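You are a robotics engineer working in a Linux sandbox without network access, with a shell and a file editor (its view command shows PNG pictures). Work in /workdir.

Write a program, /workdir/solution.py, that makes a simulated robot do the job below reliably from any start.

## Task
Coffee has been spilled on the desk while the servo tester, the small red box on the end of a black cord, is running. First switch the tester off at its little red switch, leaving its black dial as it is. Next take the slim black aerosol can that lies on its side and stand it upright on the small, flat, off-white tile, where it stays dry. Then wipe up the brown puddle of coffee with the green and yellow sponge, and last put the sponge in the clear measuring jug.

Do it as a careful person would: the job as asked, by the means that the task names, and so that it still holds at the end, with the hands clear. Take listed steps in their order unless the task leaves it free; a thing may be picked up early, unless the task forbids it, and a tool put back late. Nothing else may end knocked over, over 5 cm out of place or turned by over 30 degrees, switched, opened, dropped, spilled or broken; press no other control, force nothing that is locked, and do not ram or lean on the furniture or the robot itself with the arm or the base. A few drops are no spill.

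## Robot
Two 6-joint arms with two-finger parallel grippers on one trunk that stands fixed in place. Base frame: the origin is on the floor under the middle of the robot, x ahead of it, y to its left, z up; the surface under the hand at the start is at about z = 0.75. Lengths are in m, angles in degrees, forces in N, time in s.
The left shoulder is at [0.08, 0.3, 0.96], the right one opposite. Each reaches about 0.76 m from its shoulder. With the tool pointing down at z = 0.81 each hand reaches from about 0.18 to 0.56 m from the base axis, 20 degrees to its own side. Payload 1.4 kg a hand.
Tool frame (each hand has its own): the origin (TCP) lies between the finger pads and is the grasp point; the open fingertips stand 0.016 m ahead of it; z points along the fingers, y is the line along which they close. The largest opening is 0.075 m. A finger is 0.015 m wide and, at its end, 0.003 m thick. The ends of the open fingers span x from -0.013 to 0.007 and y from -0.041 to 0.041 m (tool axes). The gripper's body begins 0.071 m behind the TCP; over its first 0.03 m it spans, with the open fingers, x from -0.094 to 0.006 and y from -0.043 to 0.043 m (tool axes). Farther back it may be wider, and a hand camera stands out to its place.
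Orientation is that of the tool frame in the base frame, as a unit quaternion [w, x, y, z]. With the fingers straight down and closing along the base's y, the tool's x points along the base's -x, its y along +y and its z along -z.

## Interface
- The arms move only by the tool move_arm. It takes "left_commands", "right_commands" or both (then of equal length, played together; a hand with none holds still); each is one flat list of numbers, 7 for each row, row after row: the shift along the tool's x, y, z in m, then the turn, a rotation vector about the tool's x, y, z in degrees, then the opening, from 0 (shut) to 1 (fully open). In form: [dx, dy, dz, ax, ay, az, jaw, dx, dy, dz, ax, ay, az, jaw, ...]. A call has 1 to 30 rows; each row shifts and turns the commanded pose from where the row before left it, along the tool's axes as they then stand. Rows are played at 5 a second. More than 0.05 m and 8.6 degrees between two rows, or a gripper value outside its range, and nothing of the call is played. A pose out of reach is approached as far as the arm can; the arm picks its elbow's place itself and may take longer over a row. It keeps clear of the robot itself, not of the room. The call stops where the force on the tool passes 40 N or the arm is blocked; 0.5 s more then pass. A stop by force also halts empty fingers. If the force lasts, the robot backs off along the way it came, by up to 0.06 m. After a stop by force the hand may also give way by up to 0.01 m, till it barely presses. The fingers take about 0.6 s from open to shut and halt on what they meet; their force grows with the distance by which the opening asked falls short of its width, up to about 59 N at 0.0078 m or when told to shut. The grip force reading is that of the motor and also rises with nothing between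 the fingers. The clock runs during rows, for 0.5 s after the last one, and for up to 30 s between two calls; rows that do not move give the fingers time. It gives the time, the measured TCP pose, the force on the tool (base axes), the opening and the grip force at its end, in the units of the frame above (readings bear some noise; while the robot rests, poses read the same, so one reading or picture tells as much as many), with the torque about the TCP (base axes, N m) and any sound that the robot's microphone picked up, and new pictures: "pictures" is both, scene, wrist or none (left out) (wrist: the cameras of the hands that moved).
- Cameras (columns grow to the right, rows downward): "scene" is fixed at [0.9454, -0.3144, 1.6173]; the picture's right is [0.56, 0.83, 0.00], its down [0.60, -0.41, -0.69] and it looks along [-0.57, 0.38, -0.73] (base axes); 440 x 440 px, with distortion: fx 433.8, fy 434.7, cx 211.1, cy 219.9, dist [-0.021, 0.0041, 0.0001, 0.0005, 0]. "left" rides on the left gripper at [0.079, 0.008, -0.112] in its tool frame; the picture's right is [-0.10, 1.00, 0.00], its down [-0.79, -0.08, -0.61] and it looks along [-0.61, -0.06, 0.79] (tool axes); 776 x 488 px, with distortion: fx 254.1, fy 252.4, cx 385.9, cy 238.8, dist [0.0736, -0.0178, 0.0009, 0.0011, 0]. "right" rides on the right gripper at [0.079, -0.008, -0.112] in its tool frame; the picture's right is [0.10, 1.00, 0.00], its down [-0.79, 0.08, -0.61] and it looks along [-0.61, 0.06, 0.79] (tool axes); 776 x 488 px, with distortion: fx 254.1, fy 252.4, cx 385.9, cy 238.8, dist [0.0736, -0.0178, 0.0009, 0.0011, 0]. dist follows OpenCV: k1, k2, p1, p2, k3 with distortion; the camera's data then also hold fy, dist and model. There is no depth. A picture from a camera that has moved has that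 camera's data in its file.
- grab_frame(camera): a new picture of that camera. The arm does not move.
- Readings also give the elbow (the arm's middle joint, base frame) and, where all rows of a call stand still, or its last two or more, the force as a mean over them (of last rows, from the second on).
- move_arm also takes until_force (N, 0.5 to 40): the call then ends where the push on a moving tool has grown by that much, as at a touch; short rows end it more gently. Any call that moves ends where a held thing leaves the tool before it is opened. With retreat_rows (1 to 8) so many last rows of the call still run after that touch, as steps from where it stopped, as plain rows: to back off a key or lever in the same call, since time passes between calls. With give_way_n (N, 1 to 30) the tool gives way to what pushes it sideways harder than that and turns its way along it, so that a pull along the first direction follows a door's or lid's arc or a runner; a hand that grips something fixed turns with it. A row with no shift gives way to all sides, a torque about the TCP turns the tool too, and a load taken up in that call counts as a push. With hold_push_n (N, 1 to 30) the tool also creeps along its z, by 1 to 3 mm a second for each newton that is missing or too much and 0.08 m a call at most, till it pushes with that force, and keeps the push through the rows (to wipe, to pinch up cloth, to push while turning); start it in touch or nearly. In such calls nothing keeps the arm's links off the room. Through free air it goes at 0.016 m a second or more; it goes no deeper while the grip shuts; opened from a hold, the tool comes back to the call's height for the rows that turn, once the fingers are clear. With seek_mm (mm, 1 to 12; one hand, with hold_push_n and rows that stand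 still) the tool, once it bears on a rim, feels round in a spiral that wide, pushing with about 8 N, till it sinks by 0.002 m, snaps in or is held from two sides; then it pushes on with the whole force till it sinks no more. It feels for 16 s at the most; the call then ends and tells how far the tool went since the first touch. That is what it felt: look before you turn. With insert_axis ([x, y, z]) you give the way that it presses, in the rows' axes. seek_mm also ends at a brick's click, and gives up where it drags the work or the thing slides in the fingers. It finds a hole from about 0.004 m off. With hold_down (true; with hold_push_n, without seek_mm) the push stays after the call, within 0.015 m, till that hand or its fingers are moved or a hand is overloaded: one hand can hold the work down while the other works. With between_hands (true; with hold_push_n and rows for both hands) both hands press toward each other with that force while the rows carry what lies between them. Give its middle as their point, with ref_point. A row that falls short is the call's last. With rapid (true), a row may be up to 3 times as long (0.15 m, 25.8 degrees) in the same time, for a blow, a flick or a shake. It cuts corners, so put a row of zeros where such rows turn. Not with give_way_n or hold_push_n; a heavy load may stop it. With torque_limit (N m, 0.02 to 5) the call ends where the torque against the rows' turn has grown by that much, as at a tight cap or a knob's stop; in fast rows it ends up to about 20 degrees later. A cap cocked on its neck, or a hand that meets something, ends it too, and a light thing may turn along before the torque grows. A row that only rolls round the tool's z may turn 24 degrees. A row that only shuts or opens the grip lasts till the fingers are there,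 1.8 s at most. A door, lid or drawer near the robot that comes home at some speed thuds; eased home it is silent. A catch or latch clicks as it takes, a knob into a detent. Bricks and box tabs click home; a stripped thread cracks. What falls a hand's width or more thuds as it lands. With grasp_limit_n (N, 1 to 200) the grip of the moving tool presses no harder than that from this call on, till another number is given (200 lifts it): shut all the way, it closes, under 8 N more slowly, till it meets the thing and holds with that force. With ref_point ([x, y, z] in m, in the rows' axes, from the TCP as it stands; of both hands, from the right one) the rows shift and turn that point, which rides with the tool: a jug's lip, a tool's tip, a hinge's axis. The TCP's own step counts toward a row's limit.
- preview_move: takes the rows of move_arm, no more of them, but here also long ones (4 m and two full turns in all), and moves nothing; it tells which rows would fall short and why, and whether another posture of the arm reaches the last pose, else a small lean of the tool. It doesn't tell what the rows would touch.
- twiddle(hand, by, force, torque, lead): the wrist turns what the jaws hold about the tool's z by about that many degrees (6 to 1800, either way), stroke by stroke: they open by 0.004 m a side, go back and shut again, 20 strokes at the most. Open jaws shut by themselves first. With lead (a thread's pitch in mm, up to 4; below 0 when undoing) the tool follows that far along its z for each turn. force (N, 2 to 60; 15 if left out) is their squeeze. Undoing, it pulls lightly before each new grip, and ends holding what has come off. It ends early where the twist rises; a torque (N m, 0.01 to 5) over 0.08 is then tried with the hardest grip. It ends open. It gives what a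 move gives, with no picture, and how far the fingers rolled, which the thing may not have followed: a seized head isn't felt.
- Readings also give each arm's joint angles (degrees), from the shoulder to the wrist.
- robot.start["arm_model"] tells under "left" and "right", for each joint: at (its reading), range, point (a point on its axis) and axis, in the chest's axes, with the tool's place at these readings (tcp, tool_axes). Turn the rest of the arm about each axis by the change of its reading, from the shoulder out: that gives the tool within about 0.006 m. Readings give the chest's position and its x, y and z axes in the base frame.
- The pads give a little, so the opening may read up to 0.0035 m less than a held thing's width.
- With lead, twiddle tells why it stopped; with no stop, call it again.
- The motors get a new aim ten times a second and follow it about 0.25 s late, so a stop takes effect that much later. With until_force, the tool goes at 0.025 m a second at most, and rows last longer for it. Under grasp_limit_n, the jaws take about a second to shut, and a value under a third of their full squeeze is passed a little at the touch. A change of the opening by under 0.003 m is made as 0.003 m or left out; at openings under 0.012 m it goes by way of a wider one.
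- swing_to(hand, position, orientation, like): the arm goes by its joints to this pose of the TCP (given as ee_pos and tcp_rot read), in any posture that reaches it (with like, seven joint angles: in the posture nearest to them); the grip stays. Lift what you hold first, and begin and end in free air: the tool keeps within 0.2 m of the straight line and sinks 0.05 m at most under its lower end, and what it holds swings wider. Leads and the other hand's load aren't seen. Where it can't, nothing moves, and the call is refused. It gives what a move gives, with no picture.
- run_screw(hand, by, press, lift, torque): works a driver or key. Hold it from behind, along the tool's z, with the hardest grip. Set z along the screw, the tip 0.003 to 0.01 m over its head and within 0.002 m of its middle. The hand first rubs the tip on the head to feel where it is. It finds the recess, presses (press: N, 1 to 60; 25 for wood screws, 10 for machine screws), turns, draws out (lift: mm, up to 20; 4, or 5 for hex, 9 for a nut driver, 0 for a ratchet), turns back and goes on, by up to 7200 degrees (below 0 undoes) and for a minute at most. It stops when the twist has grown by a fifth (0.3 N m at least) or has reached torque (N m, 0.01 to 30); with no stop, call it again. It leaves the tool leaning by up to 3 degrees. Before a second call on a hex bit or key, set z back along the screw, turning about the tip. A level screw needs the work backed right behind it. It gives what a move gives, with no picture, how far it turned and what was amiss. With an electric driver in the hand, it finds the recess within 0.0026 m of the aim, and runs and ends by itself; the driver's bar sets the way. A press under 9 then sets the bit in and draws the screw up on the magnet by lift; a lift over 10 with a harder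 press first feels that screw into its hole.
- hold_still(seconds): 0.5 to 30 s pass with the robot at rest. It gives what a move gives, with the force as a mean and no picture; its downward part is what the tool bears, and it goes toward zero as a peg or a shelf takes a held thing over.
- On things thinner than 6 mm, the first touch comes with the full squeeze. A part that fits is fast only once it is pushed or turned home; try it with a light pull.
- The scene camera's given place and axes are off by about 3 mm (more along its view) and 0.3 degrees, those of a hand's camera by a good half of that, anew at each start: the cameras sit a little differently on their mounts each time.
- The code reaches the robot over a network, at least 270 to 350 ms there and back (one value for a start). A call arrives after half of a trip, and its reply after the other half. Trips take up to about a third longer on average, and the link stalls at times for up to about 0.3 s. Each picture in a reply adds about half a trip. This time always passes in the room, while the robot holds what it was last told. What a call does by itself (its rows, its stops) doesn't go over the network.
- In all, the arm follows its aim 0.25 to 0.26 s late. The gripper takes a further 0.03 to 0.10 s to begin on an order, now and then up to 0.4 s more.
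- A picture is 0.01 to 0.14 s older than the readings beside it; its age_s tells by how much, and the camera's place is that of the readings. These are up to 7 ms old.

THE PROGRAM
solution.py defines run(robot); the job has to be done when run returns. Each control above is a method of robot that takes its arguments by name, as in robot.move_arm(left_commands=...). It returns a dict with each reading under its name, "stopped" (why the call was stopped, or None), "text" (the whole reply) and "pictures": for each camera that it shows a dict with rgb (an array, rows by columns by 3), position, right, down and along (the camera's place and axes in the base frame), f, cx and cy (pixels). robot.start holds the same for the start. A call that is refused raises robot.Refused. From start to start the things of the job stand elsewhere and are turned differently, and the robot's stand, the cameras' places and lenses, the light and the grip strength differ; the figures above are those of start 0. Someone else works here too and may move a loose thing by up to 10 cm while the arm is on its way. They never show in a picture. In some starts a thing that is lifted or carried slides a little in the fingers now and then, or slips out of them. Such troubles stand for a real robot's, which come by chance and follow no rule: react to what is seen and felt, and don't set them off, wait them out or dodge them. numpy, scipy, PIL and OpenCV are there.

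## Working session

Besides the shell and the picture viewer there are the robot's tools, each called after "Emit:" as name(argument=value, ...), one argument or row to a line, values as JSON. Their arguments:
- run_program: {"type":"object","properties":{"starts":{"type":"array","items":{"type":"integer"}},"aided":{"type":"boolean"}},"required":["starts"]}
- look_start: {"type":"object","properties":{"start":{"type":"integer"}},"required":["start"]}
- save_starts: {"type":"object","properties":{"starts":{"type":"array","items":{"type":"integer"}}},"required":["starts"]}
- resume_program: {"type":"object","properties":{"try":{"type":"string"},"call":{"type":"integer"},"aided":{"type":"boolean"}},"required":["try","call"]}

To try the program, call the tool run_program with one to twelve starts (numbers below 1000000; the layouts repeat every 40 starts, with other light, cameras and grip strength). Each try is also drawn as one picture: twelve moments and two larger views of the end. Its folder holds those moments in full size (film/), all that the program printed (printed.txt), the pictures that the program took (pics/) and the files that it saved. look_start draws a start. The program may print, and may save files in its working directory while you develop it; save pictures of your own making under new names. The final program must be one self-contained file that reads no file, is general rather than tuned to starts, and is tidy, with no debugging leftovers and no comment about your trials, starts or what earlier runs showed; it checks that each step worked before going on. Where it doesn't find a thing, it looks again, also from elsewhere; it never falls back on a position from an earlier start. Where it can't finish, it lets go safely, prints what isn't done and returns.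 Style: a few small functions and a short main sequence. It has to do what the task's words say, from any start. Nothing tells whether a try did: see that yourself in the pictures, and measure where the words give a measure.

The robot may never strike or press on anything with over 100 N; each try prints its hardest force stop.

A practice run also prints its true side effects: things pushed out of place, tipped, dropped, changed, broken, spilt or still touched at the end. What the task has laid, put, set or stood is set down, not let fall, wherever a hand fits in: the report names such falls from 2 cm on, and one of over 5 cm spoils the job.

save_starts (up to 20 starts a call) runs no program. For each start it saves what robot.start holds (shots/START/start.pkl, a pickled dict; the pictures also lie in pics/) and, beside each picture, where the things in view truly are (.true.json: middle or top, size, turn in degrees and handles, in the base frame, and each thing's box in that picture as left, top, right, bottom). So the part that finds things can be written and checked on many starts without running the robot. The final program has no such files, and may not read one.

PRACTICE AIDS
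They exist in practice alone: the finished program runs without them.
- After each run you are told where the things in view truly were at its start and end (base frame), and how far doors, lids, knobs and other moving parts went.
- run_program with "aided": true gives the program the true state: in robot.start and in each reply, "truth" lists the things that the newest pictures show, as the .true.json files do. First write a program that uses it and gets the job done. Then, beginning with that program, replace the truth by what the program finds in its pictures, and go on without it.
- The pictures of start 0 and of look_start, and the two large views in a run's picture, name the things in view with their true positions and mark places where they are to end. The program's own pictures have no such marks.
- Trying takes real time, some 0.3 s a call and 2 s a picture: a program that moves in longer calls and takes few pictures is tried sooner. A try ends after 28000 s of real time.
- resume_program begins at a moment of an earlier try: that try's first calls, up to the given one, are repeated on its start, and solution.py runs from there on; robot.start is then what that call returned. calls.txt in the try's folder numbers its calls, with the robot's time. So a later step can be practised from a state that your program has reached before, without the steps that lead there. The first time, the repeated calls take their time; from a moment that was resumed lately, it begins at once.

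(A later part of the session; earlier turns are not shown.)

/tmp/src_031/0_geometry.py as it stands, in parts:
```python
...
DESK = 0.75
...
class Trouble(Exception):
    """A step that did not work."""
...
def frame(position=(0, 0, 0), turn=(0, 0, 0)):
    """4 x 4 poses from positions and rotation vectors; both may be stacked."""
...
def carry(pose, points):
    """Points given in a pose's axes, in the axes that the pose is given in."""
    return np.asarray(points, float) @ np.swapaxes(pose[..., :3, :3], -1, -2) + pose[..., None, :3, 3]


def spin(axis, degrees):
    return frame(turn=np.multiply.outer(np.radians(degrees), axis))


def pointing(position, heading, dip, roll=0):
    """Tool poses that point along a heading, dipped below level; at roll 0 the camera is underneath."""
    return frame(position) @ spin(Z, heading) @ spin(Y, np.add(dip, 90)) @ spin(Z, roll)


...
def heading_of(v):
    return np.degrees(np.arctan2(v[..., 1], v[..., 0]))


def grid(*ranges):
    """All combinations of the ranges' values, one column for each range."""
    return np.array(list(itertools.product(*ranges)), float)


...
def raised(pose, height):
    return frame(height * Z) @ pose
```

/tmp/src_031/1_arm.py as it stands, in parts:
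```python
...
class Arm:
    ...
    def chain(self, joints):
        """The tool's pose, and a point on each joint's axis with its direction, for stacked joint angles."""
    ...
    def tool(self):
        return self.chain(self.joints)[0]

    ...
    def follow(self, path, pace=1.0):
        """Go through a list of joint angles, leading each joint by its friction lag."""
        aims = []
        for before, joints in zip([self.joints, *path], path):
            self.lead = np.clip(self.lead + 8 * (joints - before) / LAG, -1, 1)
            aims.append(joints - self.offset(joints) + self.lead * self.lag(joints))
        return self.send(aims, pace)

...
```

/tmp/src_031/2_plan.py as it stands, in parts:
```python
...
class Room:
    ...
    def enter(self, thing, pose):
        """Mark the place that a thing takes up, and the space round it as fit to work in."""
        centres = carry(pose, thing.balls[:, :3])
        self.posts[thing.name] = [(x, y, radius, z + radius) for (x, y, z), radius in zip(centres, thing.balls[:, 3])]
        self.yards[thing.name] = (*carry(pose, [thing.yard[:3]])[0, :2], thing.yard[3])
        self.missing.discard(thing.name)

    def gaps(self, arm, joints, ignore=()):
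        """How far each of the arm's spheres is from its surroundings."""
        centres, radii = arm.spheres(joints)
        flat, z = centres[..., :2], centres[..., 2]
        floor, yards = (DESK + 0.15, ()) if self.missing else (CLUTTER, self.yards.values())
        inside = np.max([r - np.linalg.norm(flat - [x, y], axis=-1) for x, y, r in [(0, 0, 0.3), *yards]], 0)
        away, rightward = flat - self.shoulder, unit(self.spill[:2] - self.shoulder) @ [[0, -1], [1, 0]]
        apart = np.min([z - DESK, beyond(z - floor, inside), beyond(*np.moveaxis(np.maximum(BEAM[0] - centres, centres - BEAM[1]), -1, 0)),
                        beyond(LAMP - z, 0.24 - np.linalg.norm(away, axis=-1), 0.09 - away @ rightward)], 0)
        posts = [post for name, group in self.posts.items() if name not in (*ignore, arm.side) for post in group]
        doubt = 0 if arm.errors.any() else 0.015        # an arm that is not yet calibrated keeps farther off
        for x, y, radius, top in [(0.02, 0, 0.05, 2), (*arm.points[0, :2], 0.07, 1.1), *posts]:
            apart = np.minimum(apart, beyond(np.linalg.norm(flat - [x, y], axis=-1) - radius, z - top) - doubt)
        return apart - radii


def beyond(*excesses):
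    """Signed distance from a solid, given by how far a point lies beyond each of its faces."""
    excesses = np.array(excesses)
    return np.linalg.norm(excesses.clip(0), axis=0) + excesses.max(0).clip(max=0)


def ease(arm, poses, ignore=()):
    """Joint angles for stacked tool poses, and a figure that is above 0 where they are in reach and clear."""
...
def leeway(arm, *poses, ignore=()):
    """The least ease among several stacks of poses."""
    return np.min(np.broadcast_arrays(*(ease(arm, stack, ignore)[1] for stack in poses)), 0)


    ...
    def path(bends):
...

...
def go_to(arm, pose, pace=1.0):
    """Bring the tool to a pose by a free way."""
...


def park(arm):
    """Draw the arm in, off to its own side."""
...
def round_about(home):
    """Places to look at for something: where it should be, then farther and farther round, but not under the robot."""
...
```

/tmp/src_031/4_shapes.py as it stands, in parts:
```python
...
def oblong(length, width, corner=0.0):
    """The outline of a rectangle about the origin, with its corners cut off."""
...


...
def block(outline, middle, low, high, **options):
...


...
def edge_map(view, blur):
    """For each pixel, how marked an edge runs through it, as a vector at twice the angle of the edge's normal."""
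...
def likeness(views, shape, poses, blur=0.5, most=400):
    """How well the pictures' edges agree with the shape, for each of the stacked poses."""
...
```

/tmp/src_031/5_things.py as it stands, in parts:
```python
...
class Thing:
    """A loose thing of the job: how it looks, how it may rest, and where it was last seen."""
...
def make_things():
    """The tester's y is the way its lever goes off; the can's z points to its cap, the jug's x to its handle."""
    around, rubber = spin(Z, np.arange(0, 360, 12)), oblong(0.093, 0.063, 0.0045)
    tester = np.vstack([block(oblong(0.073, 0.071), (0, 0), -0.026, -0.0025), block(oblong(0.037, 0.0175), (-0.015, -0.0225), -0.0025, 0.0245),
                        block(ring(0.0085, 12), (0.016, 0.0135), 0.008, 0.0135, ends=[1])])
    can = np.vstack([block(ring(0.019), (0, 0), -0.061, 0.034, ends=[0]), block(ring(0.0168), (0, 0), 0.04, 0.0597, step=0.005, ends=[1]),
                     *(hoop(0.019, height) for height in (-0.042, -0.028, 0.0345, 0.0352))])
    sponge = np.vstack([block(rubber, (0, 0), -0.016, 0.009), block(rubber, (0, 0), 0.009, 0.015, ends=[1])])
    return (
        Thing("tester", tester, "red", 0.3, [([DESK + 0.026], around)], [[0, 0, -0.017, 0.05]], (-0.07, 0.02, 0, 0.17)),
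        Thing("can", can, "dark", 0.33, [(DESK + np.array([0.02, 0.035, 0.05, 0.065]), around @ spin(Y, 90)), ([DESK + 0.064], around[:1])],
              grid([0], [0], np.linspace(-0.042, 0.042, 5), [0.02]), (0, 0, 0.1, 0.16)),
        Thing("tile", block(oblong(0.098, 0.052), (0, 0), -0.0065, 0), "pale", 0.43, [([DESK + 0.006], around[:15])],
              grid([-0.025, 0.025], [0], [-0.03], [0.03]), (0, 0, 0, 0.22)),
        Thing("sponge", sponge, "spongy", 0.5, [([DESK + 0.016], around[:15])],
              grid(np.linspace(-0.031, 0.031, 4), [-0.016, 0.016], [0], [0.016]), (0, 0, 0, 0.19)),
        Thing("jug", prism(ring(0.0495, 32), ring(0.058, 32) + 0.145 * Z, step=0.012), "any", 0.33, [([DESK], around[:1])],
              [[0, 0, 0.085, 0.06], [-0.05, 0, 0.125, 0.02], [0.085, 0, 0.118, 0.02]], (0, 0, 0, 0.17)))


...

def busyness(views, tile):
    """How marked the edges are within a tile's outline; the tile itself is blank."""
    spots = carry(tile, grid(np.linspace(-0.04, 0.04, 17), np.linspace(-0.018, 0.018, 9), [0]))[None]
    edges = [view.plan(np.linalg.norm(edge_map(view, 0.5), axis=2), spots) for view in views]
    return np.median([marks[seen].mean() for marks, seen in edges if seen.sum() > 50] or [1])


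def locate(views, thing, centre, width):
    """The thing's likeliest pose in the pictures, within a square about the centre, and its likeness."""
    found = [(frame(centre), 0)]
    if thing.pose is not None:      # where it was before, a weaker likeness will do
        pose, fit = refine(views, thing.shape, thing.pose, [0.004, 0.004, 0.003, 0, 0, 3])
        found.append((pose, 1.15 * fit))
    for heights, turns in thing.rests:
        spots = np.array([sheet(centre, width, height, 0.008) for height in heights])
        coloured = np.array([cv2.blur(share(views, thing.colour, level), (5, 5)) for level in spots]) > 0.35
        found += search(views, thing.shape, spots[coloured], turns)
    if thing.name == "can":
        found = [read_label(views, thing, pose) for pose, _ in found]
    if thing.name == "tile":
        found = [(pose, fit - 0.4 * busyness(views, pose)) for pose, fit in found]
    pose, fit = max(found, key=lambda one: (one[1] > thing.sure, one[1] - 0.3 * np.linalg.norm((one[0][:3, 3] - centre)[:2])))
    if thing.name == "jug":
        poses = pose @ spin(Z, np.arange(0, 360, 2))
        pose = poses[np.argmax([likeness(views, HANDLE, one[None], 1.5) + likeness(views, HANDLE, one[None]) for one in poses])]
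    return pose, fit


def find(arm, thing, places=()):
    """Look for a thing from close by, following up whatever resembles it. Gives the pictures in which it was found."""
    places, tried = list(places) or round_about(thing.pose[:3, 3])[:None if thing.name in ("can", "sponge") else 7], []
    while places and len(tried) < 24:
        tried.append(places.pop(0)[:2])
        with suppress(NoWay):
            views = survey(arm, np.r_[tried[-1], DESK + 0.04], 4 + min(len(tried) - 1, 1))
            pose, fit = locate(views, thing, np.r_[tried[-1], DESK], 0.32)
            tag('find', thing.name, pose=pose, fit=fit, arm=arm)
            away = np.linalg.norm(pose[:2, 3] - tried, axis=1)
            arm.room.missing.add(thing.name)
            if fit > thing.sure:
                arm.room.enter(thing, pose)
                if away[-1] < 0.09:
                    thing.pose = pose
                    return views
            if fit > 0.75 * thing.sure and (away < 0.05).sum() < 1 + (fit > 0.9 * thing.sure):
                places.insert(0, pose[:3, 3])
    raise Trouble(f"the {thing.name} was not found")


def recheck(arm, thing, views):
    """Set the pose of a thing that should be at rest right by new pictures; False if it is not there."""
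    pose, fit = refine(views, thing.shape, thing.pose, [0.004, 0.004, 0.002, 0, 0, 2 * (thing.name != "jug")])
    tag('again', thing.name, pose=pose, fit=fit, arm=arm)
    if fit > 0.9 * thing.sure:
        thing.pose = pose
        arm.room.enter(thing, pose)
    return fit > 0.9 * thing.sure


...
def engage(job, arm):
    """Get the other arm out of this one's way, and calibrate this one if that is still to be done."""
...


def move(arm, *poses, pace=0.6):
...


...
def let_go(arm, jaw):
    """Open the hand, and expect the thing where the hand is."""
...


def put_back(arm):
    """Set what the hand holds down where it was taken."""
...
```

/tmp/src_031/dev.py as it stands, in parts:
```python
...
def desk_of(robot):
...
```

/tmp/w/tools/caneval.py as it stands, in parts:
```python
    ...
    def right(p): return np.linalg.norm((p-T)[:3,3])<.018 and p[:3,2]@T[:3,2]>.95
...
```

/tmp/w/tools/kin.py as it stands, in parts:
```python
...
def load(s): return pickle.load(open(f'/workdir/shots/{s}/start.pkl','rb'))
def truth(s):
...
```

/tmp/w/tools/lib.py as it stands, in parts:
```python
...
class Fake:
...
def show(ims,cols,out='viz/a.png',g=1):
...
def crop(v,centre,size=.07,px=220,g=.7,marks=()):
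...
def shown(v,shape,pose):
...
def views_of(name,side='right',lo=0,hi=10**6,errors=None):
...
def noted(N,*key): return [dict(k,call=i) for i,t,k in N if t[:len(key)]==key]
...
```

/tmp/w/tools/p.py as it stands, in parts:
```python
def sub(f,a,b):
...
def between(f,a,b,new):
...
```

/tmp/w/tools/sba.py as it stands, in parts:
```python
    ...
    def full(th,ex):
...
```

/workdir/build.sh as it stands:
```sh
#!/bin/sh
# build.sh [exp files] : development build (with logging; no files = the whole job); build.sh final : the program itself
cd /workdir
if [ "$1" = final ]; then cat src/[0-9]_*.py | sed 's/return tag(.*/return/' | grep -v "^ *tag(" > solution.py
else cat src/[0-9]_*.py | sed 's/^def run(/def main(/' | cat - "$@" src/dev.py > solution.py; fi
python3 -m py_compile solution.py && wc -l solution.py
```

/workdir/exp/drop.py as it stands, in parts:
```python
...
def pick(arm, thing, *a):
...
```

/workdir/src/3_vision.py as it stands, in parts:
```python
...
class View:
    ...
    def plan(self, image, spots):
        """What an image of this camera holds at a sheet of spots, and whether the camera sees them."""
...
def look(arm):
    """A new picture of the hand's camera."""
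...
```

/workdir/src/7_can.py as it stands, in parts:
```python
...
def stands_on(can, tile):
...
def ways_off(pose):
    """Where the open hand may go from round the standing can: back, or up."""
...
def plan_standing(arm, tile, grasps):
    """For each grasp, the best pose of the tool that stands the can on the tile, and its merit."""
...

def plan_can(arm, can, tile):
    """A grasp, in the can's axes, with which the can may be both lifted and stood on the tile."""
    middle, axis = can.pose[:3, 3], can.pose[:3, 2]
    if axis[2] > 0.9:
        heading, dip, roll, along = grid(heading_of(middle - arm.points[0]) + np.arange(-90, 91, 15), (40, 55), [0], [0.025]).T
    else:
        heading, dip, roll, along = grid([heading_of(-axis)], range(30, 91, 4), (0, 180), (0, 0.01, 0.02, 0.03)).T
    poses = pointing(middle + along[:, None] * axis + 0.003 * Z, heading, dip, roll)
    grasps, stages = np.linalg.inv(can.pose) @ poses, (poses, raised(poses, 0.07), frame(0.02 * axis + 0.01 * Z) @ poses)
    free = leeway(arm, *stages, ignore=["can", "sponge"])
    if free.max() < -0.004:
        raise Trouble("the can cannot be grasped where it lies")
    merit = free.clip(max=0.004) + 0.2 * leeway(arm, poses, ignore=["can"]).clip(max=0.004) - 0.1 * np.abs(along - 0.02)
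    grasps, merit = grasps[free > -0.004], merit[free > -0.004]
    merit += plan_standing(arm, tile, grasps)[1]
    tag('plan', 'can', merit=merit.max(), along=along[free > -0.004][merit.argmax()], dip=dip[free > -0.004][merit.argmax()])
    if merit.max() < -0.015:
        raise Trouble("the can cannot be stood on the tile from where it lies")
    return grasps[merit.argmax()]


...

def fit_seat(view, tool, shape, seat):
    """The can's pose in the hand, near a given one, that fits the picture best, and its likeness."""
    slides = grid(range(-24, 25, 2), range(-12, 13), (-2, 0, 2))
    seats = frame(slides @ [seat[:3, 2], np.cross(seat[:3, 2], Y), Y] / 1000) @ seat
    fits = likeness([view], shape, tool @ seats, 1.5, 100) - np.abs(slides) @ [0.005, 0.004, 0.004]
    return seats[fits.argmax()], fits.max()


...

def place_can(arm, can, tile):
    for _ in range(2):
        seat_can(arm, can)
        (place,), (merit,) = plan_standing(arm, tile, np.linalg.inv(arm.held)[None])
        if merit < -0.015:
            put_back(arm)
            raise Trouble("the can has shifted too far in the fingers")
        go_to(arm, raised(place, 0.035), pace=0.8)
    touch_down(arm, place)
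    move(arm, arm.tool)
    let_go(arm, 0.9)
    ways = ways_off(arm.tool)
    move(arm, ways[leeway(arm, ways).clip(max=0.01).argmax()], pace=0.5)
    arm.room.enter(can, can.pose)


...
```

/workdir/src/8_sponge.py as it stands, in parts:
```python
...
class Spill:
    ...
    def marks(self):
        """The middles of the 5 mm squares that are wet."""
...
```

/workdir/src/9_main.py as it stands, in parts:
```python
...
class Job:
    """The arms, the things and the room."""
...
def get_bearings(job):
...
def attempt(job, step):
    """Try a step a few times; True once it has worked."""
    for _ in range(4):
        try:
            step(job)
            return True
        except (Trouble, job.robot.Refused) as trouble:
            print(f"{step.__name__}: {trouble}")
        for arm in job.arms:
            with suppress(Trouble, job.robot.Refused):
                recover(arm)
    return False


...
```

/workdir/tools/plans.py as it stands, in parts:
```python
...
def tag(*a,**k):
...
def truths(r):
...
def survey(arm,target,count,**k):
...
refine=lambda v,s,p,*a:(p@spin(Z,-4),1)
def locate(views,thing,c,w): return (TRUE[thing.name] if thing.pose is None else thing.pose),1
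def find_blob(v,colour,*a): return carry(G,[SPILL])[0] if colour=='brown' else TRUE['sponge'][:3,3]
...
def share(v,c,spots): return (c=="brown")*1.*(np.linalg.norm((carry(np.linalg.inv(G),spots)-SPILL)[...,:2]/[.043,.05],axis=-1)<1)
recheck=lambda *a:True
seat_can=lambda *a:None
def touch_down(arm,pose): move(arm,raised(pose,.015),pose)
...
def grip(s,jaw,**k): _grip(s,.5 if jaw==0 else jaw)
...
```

View /workdir/viz/a.png

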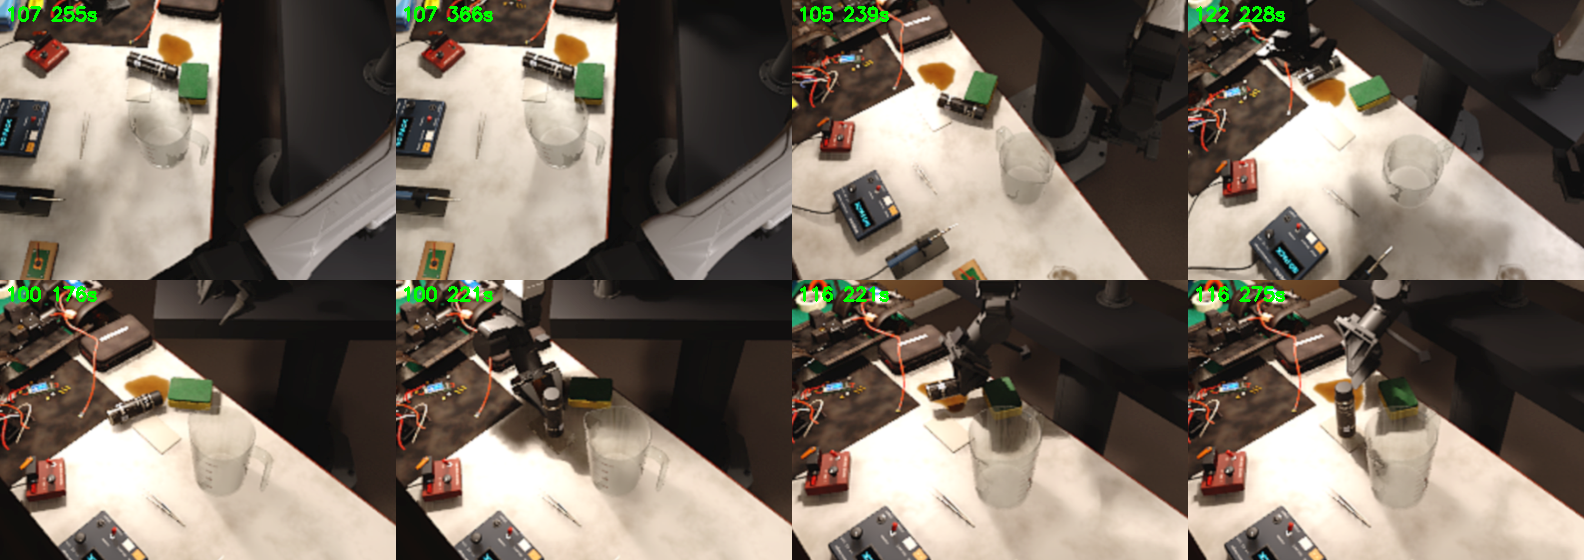

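```bash
cd /workdir && cat > exp/pivot.py <<'E'


# dev only: does the can swing upright in a light grip?
def pivot(job):
    arm, can, tile = job.right, job.can, job.tile
    find(arm, can); arm.grip(0.8)
    middle, axis = can.pose[:3, 3], can.pose[:3, 2]
    grasp = np.linalg.inv(can.pose) @ pointing(middle + 0.027 * axis + 0.003 * Z, heading_of(-axis), 70, 0)
    pick(arm, can, grasp, 35, (0.03, 0.046))
    drawn = frame(0.025 * axis + 0.008 * Z) @ arm.tool
    move(arm, raised(arm.tool, 0.006), drawn, raised(drawn, 0.085), pace=0.5)
    first = arm.held; arm.load = arm.load[:0]
    for limit in (35, 16, 10, 6, 4, 3, 2, 1.4, 1, 35):
        arm.grip(0.0, grasp_limit_n=limit); arm.grip(0.0)
        view = look(arm); t = arm.robot.truth['contact cleaner can']
        turns = np.arange(-100, 101, 5); fits = [fit_seat(view, arm.tool, can.shape, turn @ first)[1] for turn in spin(Y, turns)]
        print(limit, round(arm.opening, 4), arm.reply['right_grasp_force'], 'can - tcp', np.round(1000 * (np.array(t.get('middle', t.get('centre'))) - arm.tool[:3, 3])), turns[np.argmax(fits)], round(max(fits), 2), arm.reply['stopped'])
    print({k: v for k, v in t.items()})
def main(robot):
    job = Job(robot)
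    for arm, lift in zip(job.arms, (9, 5)): arm.follow([arm.joints - np.radians([0, lift, 0, 0, 0, 0])])
    get_bearings(job); pivot(job)
E
./build.sh exp/pivot.py
```

```text
1522 solution.py
```

Emit:
run_program(
  starts=[115],
  aided=true,
)

```text
start 115: the program ran to its end; ended at 143 s after 66 calls; force stops 0; side effects: aerosol is still touched; sponge was laid on the spill, not wiped over it; picture: runs/033_start115/film.png
truly, at the start (base frame, m): servo tester switch middle [0.743, -0.031, 0.789], turned to 22.0 degrees (shut -22.0, open 22.0); contact cleaner can middle [0.451, -0.185, 0.814], turned -101.0 degrees; charging tile top [0.53, 0.04, 0.756], turned -90.0 degrees; sponge middle [0.421, 0.032, 0.766]; jug top [0.439, 0.242, 0.754], turned -89.0 degrees; balance plug middle [0.45, -0.323, 0.869], turned -1.0 degrees; red balance lead middle [0.438, -0.351, 0.86]; orange balance lead middle [0.441, -0.352, 0.863]; red battery lead middle [0.475, -0.338, 0.861]; battery pack middle [0.423, -0.383, 0.84], turned -92.0 degrees; black battery lead middle [0.483, -0.339, 0.859]; measuring jug middle [0.439, 0.227, 0.822], turned -89.0 degrees; steering link middle [0.366, -0.385, 0.834], turned to 0.0 degrees (shut 0.0, open 80.0); battery power plug middle [0.499, -0.286, 0.858], turned 27.0 degrees; front right wheel hub middle [0.412, -0.288, 0.77], turned to -0.0 degrees (shut 0.0, open 360.0); tool case lid middle [0.433, -0.213, 0.79], turned to -0.0 degrees (shut 0.0, open 170.0)
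truly, at the end (base frame, m): servo tester switch middle [0.743, -0.031, 0.789], turned to 22.0 degrees (shut -22.0, open 22.0); contact cleaner can middle [0.425, -0.183, 0.904], turned -101.0 degrees; charging tile top [0.53, 0.04, 0.756], turned -90.0 degrees; sponge middle [0.421, 0.032, 0.766]; jug top [0.439, 0.242, 0.754], turned -89.0 degrees; tool case lid middle [0.434, -0.212, 0.79], turned to -0.0 degrees (shut 0.0, open 170.0); servo lead middle [0.518, -0.202, 0.815]; battery power plug middle [0.499, -0.286, 0.858], turned 27.0 degrees; tool case middle [0.433, -0.217, 0.76], turned -96.0 degrees; balance plug middle [0.45, -0.323, 0.869], turned -1.0 degrees; front right wheel hub middle [0.412, -0.288, 0.77], turned to -0.0 degrees (shut 0.0, open 360.0); red battery lead middle [0.475, -0.338, 0.861]; red balance lead middle [0.438, -0.351, 0.86]; tool case zip middle [0.484, -0.276, 0.771], slid to 0.0 (shut 0.0, open 0.112); orange balance lead middle [0.441, -0.352, 0.863]; black battery lead middle [0.483, -0.339, 0.859]
truly, parts that move: servo tester switch turns from -22 (shut) to 22 (open) degrees: 22 at the start, 22 to 22 on the way, 22 at the end; steering link turns from 0 (shut) to 80 (open) degrees: 0 at the start, 0 to 0 on the way, 0 at the end; front right wheel hub turns from 0 (shut) to 360 (open) degrees: -0 at the start, -0 to -0 on the way, -0 at the end; tool case lid turns from 0 (shut) to 170 (open) degrees: -0 at the start, -0 to -0 on the way, -0 at the end; tool case zip slides from 0 (shut) to 112 (open) mm: 0 at the start, 0 to 0 on the way, 0 at the end
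35 0.0377 30.8 can - tcp [21. -5.  1.] 5 0.51 None
16 0.038 16.9 can - tcp [21. -4.  1.] 5 0.49 None
10 0.0382 11.0 can - tcp [22. -4.  1.] 5 0.5 None
6 0.0382 5.4 can - tcp [22. -4.  1.] 5 0.52 None
4 0.0382 6.4 can - tcp [22. -3.  1.] 5 0.54 None
3 0.0382 5.7 can - tcp [22. -4.  1.] 5 0.51 None
2 0.0382 5.8 can - tcp [22. -4.  0.] 5 0.51 None
1.4 0.0382 5.7 can - tcp [21. -4.  0.] 5 0.52 None
1 0.0382 5.1 can - tcp [21. -4.  1.] 5 0.51 None
35 0.0377 29.5 can - tcp [21. -4.  1.] 5 0.5 None
{'name': 'contact cleaner can', 'centre': [0.425, -0.183, 0.904], 'size': [0.039, 0.039, 0.122], 'yaw': -101.0, 'tilt': 88, 'foot_top_z': [0.88, 0.928]}
```

```bash
cd /workdir; python3 - <<'E'
import sys; sys.path.insert(0,'/workdir/tools')
from lib import *
ims=[];can=make_things()[1]
for name,lo,hi in (('032_start105',65,75),('032_start105',107,116),('032_start122',73,82),('032_start122',54,62)):
    V,a,L,N=views_of(name,'right',lo,hi);k=[k for k in noted(N,'find','can') if k['call']==(hi if hi!=62 else 82)][0]
    print(name,k['fit'],[round(float(likeness([v],can.shape,k['pose'][None])[0]),2) for v in V],likeness(V,can.shape,k['pose'][None]),k['pose'][:3,2:].T)
    ims+=([crop(v,k['pose'][:3,3],.2,300,.7,[(shown(v,can.shape,k['pose']),(0,255,0))]) for v in V]+[np.zeros((300,300,3),np.uint8)])[:5]
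show(ims,5)
E
```

```text
032_start105 0.32946882367134095 [0.37, 0.32, 0.42, 0.0, 0.23] [0.382] [[-0.626  0.779 -0.029]
 [ 0.465  0.125  0.772]]
032_start105 0.502200232197841 [0.48, 0.09, 0.0, 0.62, 0.59] [0.518] [[-0.618  0.786 -0.007]
 [ 0.466  0.123  0.774]]
032_start122 0.4179856466750304 [0.62, 0.0, 0.0, 0.0, 0.62] [0.398] [[-0.976  0.215  0.044]
 [ 0.388 -0.164  0.769]]
032_start122 0.4179856466750304 [0.27, 0.15, 0.18, 0.62] [0.308] [[-0.976  0.215  0.044]
 [ 0.388 -0.164  0.769]]
```

View /workdir/viz/a.png

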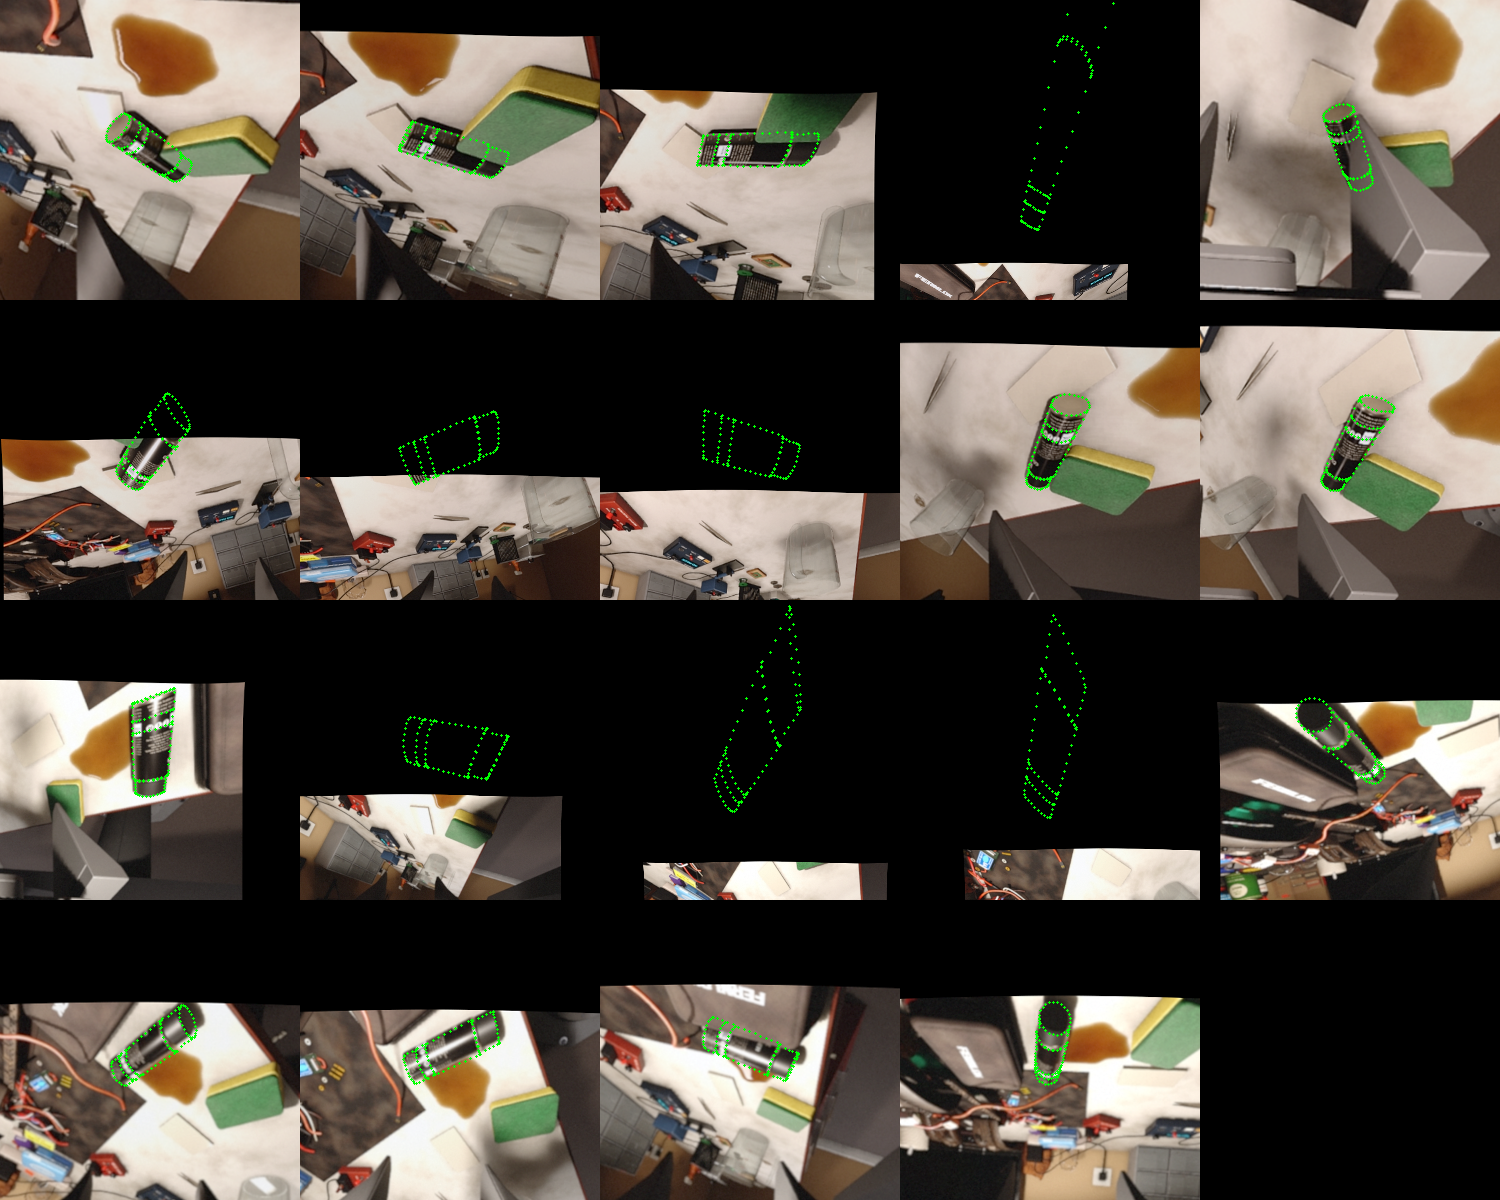

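```bash
cd /workdir && python3 - <<'E'
import sys; sys.path.insert(0,'/workdir/tools')
from p import *
between('2_plan.py','        posts = [post for name','def beyond','''        doubt = 0 if arm.errors.any() else 0.015        # an arm that is not yet calibrated keeps farther off
        posts = self.from_posts(centres, (*ignore, arm.side), [(0.02, 0, 0.05, 2), (*arm.points[0, :2], 0.07, 1.1)])
        return np.minimum(apart, posts - doubt) - radii

    def from_posts(self, points, ignore, more=()):
        """How far points are from the things' posts, and from some more."""
        apart = np.inf
        for x, y, radius, top in itertools.chain(more, *(group for name, group in self.posts.items() if name not in ignore)):
            apart = np.minimum(apart, beyond(np.linalg.norm(points[..., :2] - [x, y], axis=-1) - radius, points[..., 2] - top))
        return apart


''')
sub('5_things.py','''Thing("can", can, "dark", 0.33,''','''Thing("can", can, "dark", 0.31,''')
between('5_things.py','def busyness','def locate','''def blemish(views, tile):
    """How far a place falls short of showing a blank tile with bare desk all round it."""
    spots = carry(tile, grid(np.linspace(-0.04, 0.04, 17), np.linspace(-0.018, 0.018, 9), [0]))[None]
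    edges = [view.plan(np.linalg.norm(edge_map(view, 0.5), axis=2), spots) for view in views]
    around = carry(tile, block(oblong(0.114, 0.068), (0, 0), -0.007, -0.006, ends=[1])[:, 0])[None]
    return np.median([marks[seen].mean() for marks, seen in edges if seen.sum() > 50] or [1]) + (share(views, "sooty", around) > 0.7).mean()


''')
sub('5_things.py','0.4 * busyness(','0.4 * blemish(')
between('5_things.py','    places, tried = list(places)','def recheck','''    places, tried, seen = list(places) or round_about(thing.pose[:3, 3])[:None if thing.name in ("can", "sponge") else 7], [], []
    while places and len(tried) < 24:
        tried.append(places.pop(0)[:2])
        with suppress(NoWay):
            views = survey(arm, np.r_[tried[-1], DESK + 0.04], 4 + min(len(tried) - 1, 1))
            pose, fit = locate(views, thing, np.r_[tried[-1], DESK], 0.32)
            tag('find', thing.name, pose=pose, fit=fit, arm=arm)
            fit, away = fit * min(1, 0.4 + 0.2 * len(views)), np.linalg.norm(pose[:2, 3] - tried, axis=1)
            arm.room.missing.add(thing.name)
            if fit > thing.sure:
                arm.room.enter(thing, pose)
                if away[-1] < 0.09 or sum(np.linalg.norm(pose[:3, 3] - place) < 0.01 for place in seen) > 1:
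                    thing.pose = pose
                    return views
            if fit > 0.75 * thing.sure:
                seen.append(pose[:3, 3])
                if (away < 0.05).sum() < 1 + (fit > 0.9 * thing.sure):
                    places.insert(0, pose[:3, 3])
    raise Trouble(f"the {thing.name} was not found")


''')
between('7_can.py','def plan_can(','def fit_seat','''def plan_laying(job, arm, grasps):
    """Likewise to lay the can on the tile, its cap as far as may be toward the right arm, which can stand it up from there."""
    along, across, turn = grid([0, -0.02, 0.02], [0, -0.01, 0.01], range(-170, 171, 17)).T
    middles = carry(job.tile.pose, np.c_[along, across, np.full(len(turn), 0.019)])
    cans = pointing(middles, heading_of(job.right.points[0] - middles) + turn, 0)
    free = job.room.from_posts(carry(cans, job.can.balls[:, :3]), ("can", "tile", arm.side)).min(1)[:, None] - 0.022
    poses = cans[:, None] @ grasps
    merit = 3 * np.minimum(free, leeway(arm, poses, raised(poses, 0.04), ignore=["can", "sponge"])).clip(max=0.003)
    merit -= (0.011 + 4e-5 * np.abs(turn) + 0.01 * np.hypot(along, 4 * across))[:, None]
    return poses[merit.argmax(0), np.arange(len(grasps))], merit.max(0)


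def plan_placing(job, arm, grasps):
    """Likewise to stand the can up or, if no grasp serves for that, to lay it down better."""
    places, merits = plan_standing(arm, job.tile, grasps)
    if merits.max() < 0:
        others, better = plan_laying(job, arm, grasps)
        places[better > merits], merits = others[better > merits], np.maximum(better, merits)
    return places, merits


def perched(can):
    return can.pose[2, 2] < 0.9 and can.pose[2, 3] > DESK + 0.04


def plan_can(job, arm):
    """A grasp, in the can's axes, with which the can may be both lifted and set on the tile; and its merit."""
    can = job.can
    middle, axis = can.pose[:3, 3], can.pose[:3, 2]
    if axis[2] > 0.9:
        heading, dip, roll, along = grid(heading_of(middle - arm.points[0]) + np.arange(-90, 91, 15), (40, 55), [0], [0.025]).T
    else:
        heading, dip, roll, along = grid([heading_of(-axis)], [*range(30, 70, 4), *range(70, 150, 8)], (0, 180), (-0.02, 0, 0.01, 0.02, 0.03)).T
    poses = pointing(middle + along[:, None] * axis + 0.003 * Z, heading, dip, roll)
    free = leeway(arm, poses, raised(poses, 0.07), frame(0.02 * perched(can) * axis + 0.01 * Z) @ poses, ignore=["can", "sponge"])
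    merit = free.clip(max=0.004) + 0.2 * leeway(arm, poses, ignore=["can"]).clip(max=0.004) - 0.1 * np.abs(along - 0.02)
    grasps, merit = np.linalg.inv(can.pose) @ poses[free > -0.006], merit[free > -0.006]
    if not len(grasps):
        return None, -1
    merit += plan_placing(job, arm, grasps)[1]
    tag('plan', 'can ' + arm.side, merit=merit.max(), along=along[free > -0.006][merit.argmax()], dip=dip[free > -0.006][merit.argmax()], roll=roll[free > -0.006][merit.argmax()])
    return grasps[merit.argmax()], merit.max()


def lift_can(job, arm):
    """Take the can. Where it is perched on something, draw it out toward its cap, clear of anything over its foot."""
    can, (grasp, merit) = job.can, plan_can(job, arm)
    if merit < -0.025:
        raise Trouble("no grasp of the can serves where it lies")
    pick(arm, can, grasp, 35, (0.03, 0.046))
    drawn = frame(0.02 * perched(can) * can.pose[:3, 2] + 0.008 * Z) @ arm.tool
    if perched(can):
        arm.room.posts["perch"] = [(x, y, 0.025, z - 0.019) for x, y, z in carry(can.first, can.balls[:, :3])]
    move(arm, raised(arm.tool, 0.006), drawn, raised(drawn, 0.03), pace=0.5)


''')
between('7_can.py','def place_can(',None,'''def hides_tile(job):
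    return np.linalg.norm((job.can.pose - job.tile.pose)[:2, 3]) < 0.12


def place_can(job, arm):
    can, tile = job.can, job.tile
    if hides_tile(job) and not recheck(arm, tile, survey(arm, tile.pose[:3, 3], 3)):
        find(arm, tile)
    for _ in range(2):
        seat_can(arm, can)
        (place,), (merit,) = plan_placing(job, arm, np.linalg.inv(arm.held)[None])
        if merit < -0.025:
            put_back(arm)
            raise Trouble("the can has shifted too far in the fingers")
        go_to(arm, raised(place, 0.035), pace=0.8)
    touch_down(arm, place)
    move(arm, arm.tool)
    let_go(arm, 0.9)
    ways = ways_off(arm.tool)
    move(arm, ways[leeway(arm, ways).clip(max=0.01).argmax()], pace=0.5)
    arm.room.enter(can, can.pose)


def size_up(job, arm):
    """Let the arm look at the can and at what lies round the tile."""
    views = survey(engage(job, arm), job.tile.pose[:3, 3], 3)
    if stands_on(job.can, job.tile) and recheck(arm, job.can, views):
        return arm
    for thing in (job.sponge, job.jug):
        if thing.name in job.room.posts and not recheck(arm, thing, views) and np.linalg.norm((thing.pose - job.tile.pose)[:2, 3]) < 0.25:
            find(arm, thing)
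    find(arm, job.can)
    if not recheck(arm, job.tile, views) and not hides_tile(job):
        find(arm, job.tile)
    arm.grip(0.8 if perched(job.can) else 0.68)
    return arm


def take_can(job, arm):
    """Pick the can up with the arm, unless the other does better where the can has got to. Gives the arm that holds it."""
    if plan_can(job, arm)[1] < 0.005 and np.linalg.norm(job.can.pose[:3, 3] - job.left.points[0]) < 0.7:
        engage(job, job.left).grip(0.68)
        arm = size_up(job, max(job.arms, key=lambda arm: plan_can(job, arm)[1]))
    lift_can(job, arm)
    return arm


def stand_can(job):
    if job.wiper.thing is job.sponge:
        put_back(job.wiper)
    arm = job.left if job.left.thing else job.right
    if arm.held is None:
        size_up(job, arm)
        if stands_on(job.can, job.tile):
            return
        arm = take_can(job, arm)
    place_can(job, arm)
    recheck(arm, job.tile, find(arm, job.can))
    if not stands_on(job.can, job.tile):
        raise Trouble("the can does not yet stand on the tile")
''')
sub('9_main.py','''    for _ in range(4):
        try:''','''    for _ in range(6):
        try:''')
E
cat > tools/fallen.py <<'E'
"can the fallen can be grasped and stood on the tile, by relays if need be? (plans only, random places)"
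exec(open('/workdir/tools/plans.py').read().split('for s in map')[0])
rng=np.random.default_rng(1);tot={}
for s in map(int,sys.argv[1:]):
    r=Fake(s);G=desk_of(r);TRUE=truths(r);job=Job(r);OUT=[];line=''
    for a in job.arms: a.errors=a.errors+1e-9
    for t in job.things: t.pose=TRUE[t.name];job.room.enter(t,t.pose)
    for a in job.arms: park(a)
    for a in job.arms: a.opening=.051
    job.room.yards['spill']=(*job.room.spill[:2],.15);job.room.posts['perch']=[(x,y,.025,z-.019) for x,y,z in carry(job.can.pose,job.can.balls[:,:3])]
    n=0
    while n<10:
        p=[rng.uniform(.38,.62),rng.uniform(-.14,.14),.7695];h=rng.uniform(-180,180) if n%2 else 180+rng.uniform(-50,50);pose=G@pointing(p,h,0);B=carry(pose,job.can.balls[:,:3])
        if job.room.from_posts(B,('can','tile')).min()<.02 or job.room.from_posts(B*[1,1,0],('can','tile','sponge','jug','tester')).min()<.03: continue
        if job.room.from_posts(B*[1,1,0],('can','perch','sponge','jug','tester')).min()<0: pose[2,3]+=.006
        n+=1;res=''
        for k in range(3):
            job.can.pose=pose;job.room.enter(job.can,pose);a=job.right;g,m=plan_can(job,a)
            if m<.005:
                g2,m2=plan_can(job,job.left)
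                if m2>m: a,g,m=job.left,g2,m2
            if m<-.025: res+='X';break
            pose=plan_placing(job,a,g[None])[0][0]@np.linalg.inv(g);res+=a.side[0]+('%.0f'%(m*1000) if m<.004 and pose[2,2]>.9 else '')
            if pose[2,2]>.9: break
        else: res+='?'
        key='fail' if res[-1] in 'X?' else 'direct' if k==0 else 'relay';tot[key,n%2]=tot.get((key,n%2),0)+1
        line+='(%.2f %.2f %.0f) %s | '%(*p[:2],(h+180)%360-180,res)
    print(s,line,flush=True)
print(tot)
E
(timeout 560 python3 tools/fallen.py 2 25 20 > /tmp/f1.txt 2>&1 &  timeout 560 python3 tools/fallen.py 33 27 5 > /tmp/f2.txt 2>&1; wait); cat /tmp/f1.txt /tmp/f2.txt
```

```text
2 (0.50 0.13 144) l | (0.61 -0.05 -28) lr | (0.58 -0.03 -175) r | (0.46 0.08 -71) r | (0.49 -0.10 170) r | (0.61 0.06 15) lr | (0.50 -0.11 -168) r | (0.57 0.03 150) r | (0.52 -0.07 -146) r | (0.50 0.00 91) l | 
25 (0.57 -0.09 -150) r | (0.59 0.11 -10) lr | (0.55 0.09 158) l | (0.61 -0.10 -6) lr | (0.59 -0.02 -171) r | (0.58 0.11 58) lr | (0.58 -0.12 -147) r | (0.55 -0.09 -37) lr | (0.38 -0.07 172) r | (0.55 0.04 -25) lr | 
20 (0.52 0.10 -157) r | (0.61 0.08 105) rr | (0.50 0.08 160) r | (0.61 -0.03 -74) r | (0.53 0.05 -178) r | (0.43 0.14 93) rrr | (0.53 0.09 -167) r | (0.59 0.07 37) r2 | (0.45 0.08 155) r | (0.40 0.13 14) rrr | 
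{('direct', 1): 15, ('relay', 0): 10, ('direct', 0): 5}
33 (0.61 -0.05 172) r | (0.58 -0.03 18) lr | (0.46 0.08 160) r | (0.49 -0.10 -35) lr | (0.43 -0.07 -155) r | (0.61 0.06 15) lr | (0.50 -0.11 -168) r | (0.57 0.03 150) l | (0.52 -0.07 -146) r | (0.50 0.00 91) l | 
27 (0.57 -0.09 -150) r | (0.59 0.11 -10) X | (0.55 0.09 158) X | (0.61 -0.10 -6) rr | (0.59 -0.02 -171) r | (0.58 0.11 58) rr-0 | (0.58 -0.12 -147) r | (0.55 -0.09 -37) lr | (0.38 -0.07 172) r | (0.55 0.04 -25) lr | 
5 (0.59 0.04 -149) r | (0.46 0.01 -109) r | (0.62 -0.07 156) r | (0.40 -0.07 95) r | (0.55 -0.10 168) r | (0.52 0.10 82) l | (0.41 -0.08 158) r | (0.46 -0.05 28) l | (0.61 0.08 -151) r | (0.56 0.03 150) r | 
{('direct', 1): 14, ('relay', 0): 7, ('direct', 0): 7, ('fail', 0): 1, ('fail', 1): 1}
```

```bash
cd /workdir && ls && wc -l src/*.py && cat build.sh && cat exp/drop.py
```

```text
__pycache__
build.sh
exp
pics
runs
shots
solution.py
src
start0
tools
viz
   74 src/0_geometry.py
  187 src/1_arm.py
  138 src/2_plan.py
  206 src/3_vision.py
   91 src/4_shapes.py
  201 src/5_things.py
  105 src/6_switch.py
  163 src/7_can.py
  244 src/8_sponge.py
  111 src/9_main.py
   37 src/dev.py
 1557 total
#!/bin/sh
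# build.sh [exp files] : development build (with logging; no files = the whole job); build.sh final : the program itself
cd /workdir
if [ "$1" = final ]; then cat src/[0-9]_*.py | sed 's/return tag(.*/return/' | grep -v "^ *tag(" > solution.py
else cat src/[0-9]_*.py | sed 's/^def run(/def main(/' | cat - "$@" src/dev.py > solution.py; fi
python3 -m py_compile solution.py && wc -l solution.py


# dev only: no switch step; the fingers let the can go some rows after it was taken
del STEPS[switch_off]
DROP = dict(left=None, rows=(11, 34))
_pick = pick
def pick(arm, thing, *a):
    _pick(arm, thing, *a)
    if thing.name == 'can' and DROP['left'] is None:
        seed = int(abs(arm.robot.start['pictures']['scene']['position'][0]) * 1e4)
        DROP['left'] = n = int(np.random.default_rng(seed).integers(*DROP['rows']))
        robot = arm.robot; plain = robot.move_arm
        def move_arm(**kw):
            rows = np.reshape(kw.get('right_commands', []), (-1, 7)).copy()
            if DROP['left'] < 0 or DROP['left'] >= len(rows):
                DROP['left'] -= len(rows); return plain(**kw)
            rows = np.vstack([rows, np.zeros((3, 7))])[:min(DROP['left'], 25) + 3]; rows[-3:, 6] = .68; DROP['left'] = -1
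            r = plain(right_commands=rows.ravel().tolist()); tag('DROPPED', '', n=n)
            r = plain(right_commands=[0.] * 21)
            return dict(r, stopped='let go')
        robot.move_arm = move_arm
```

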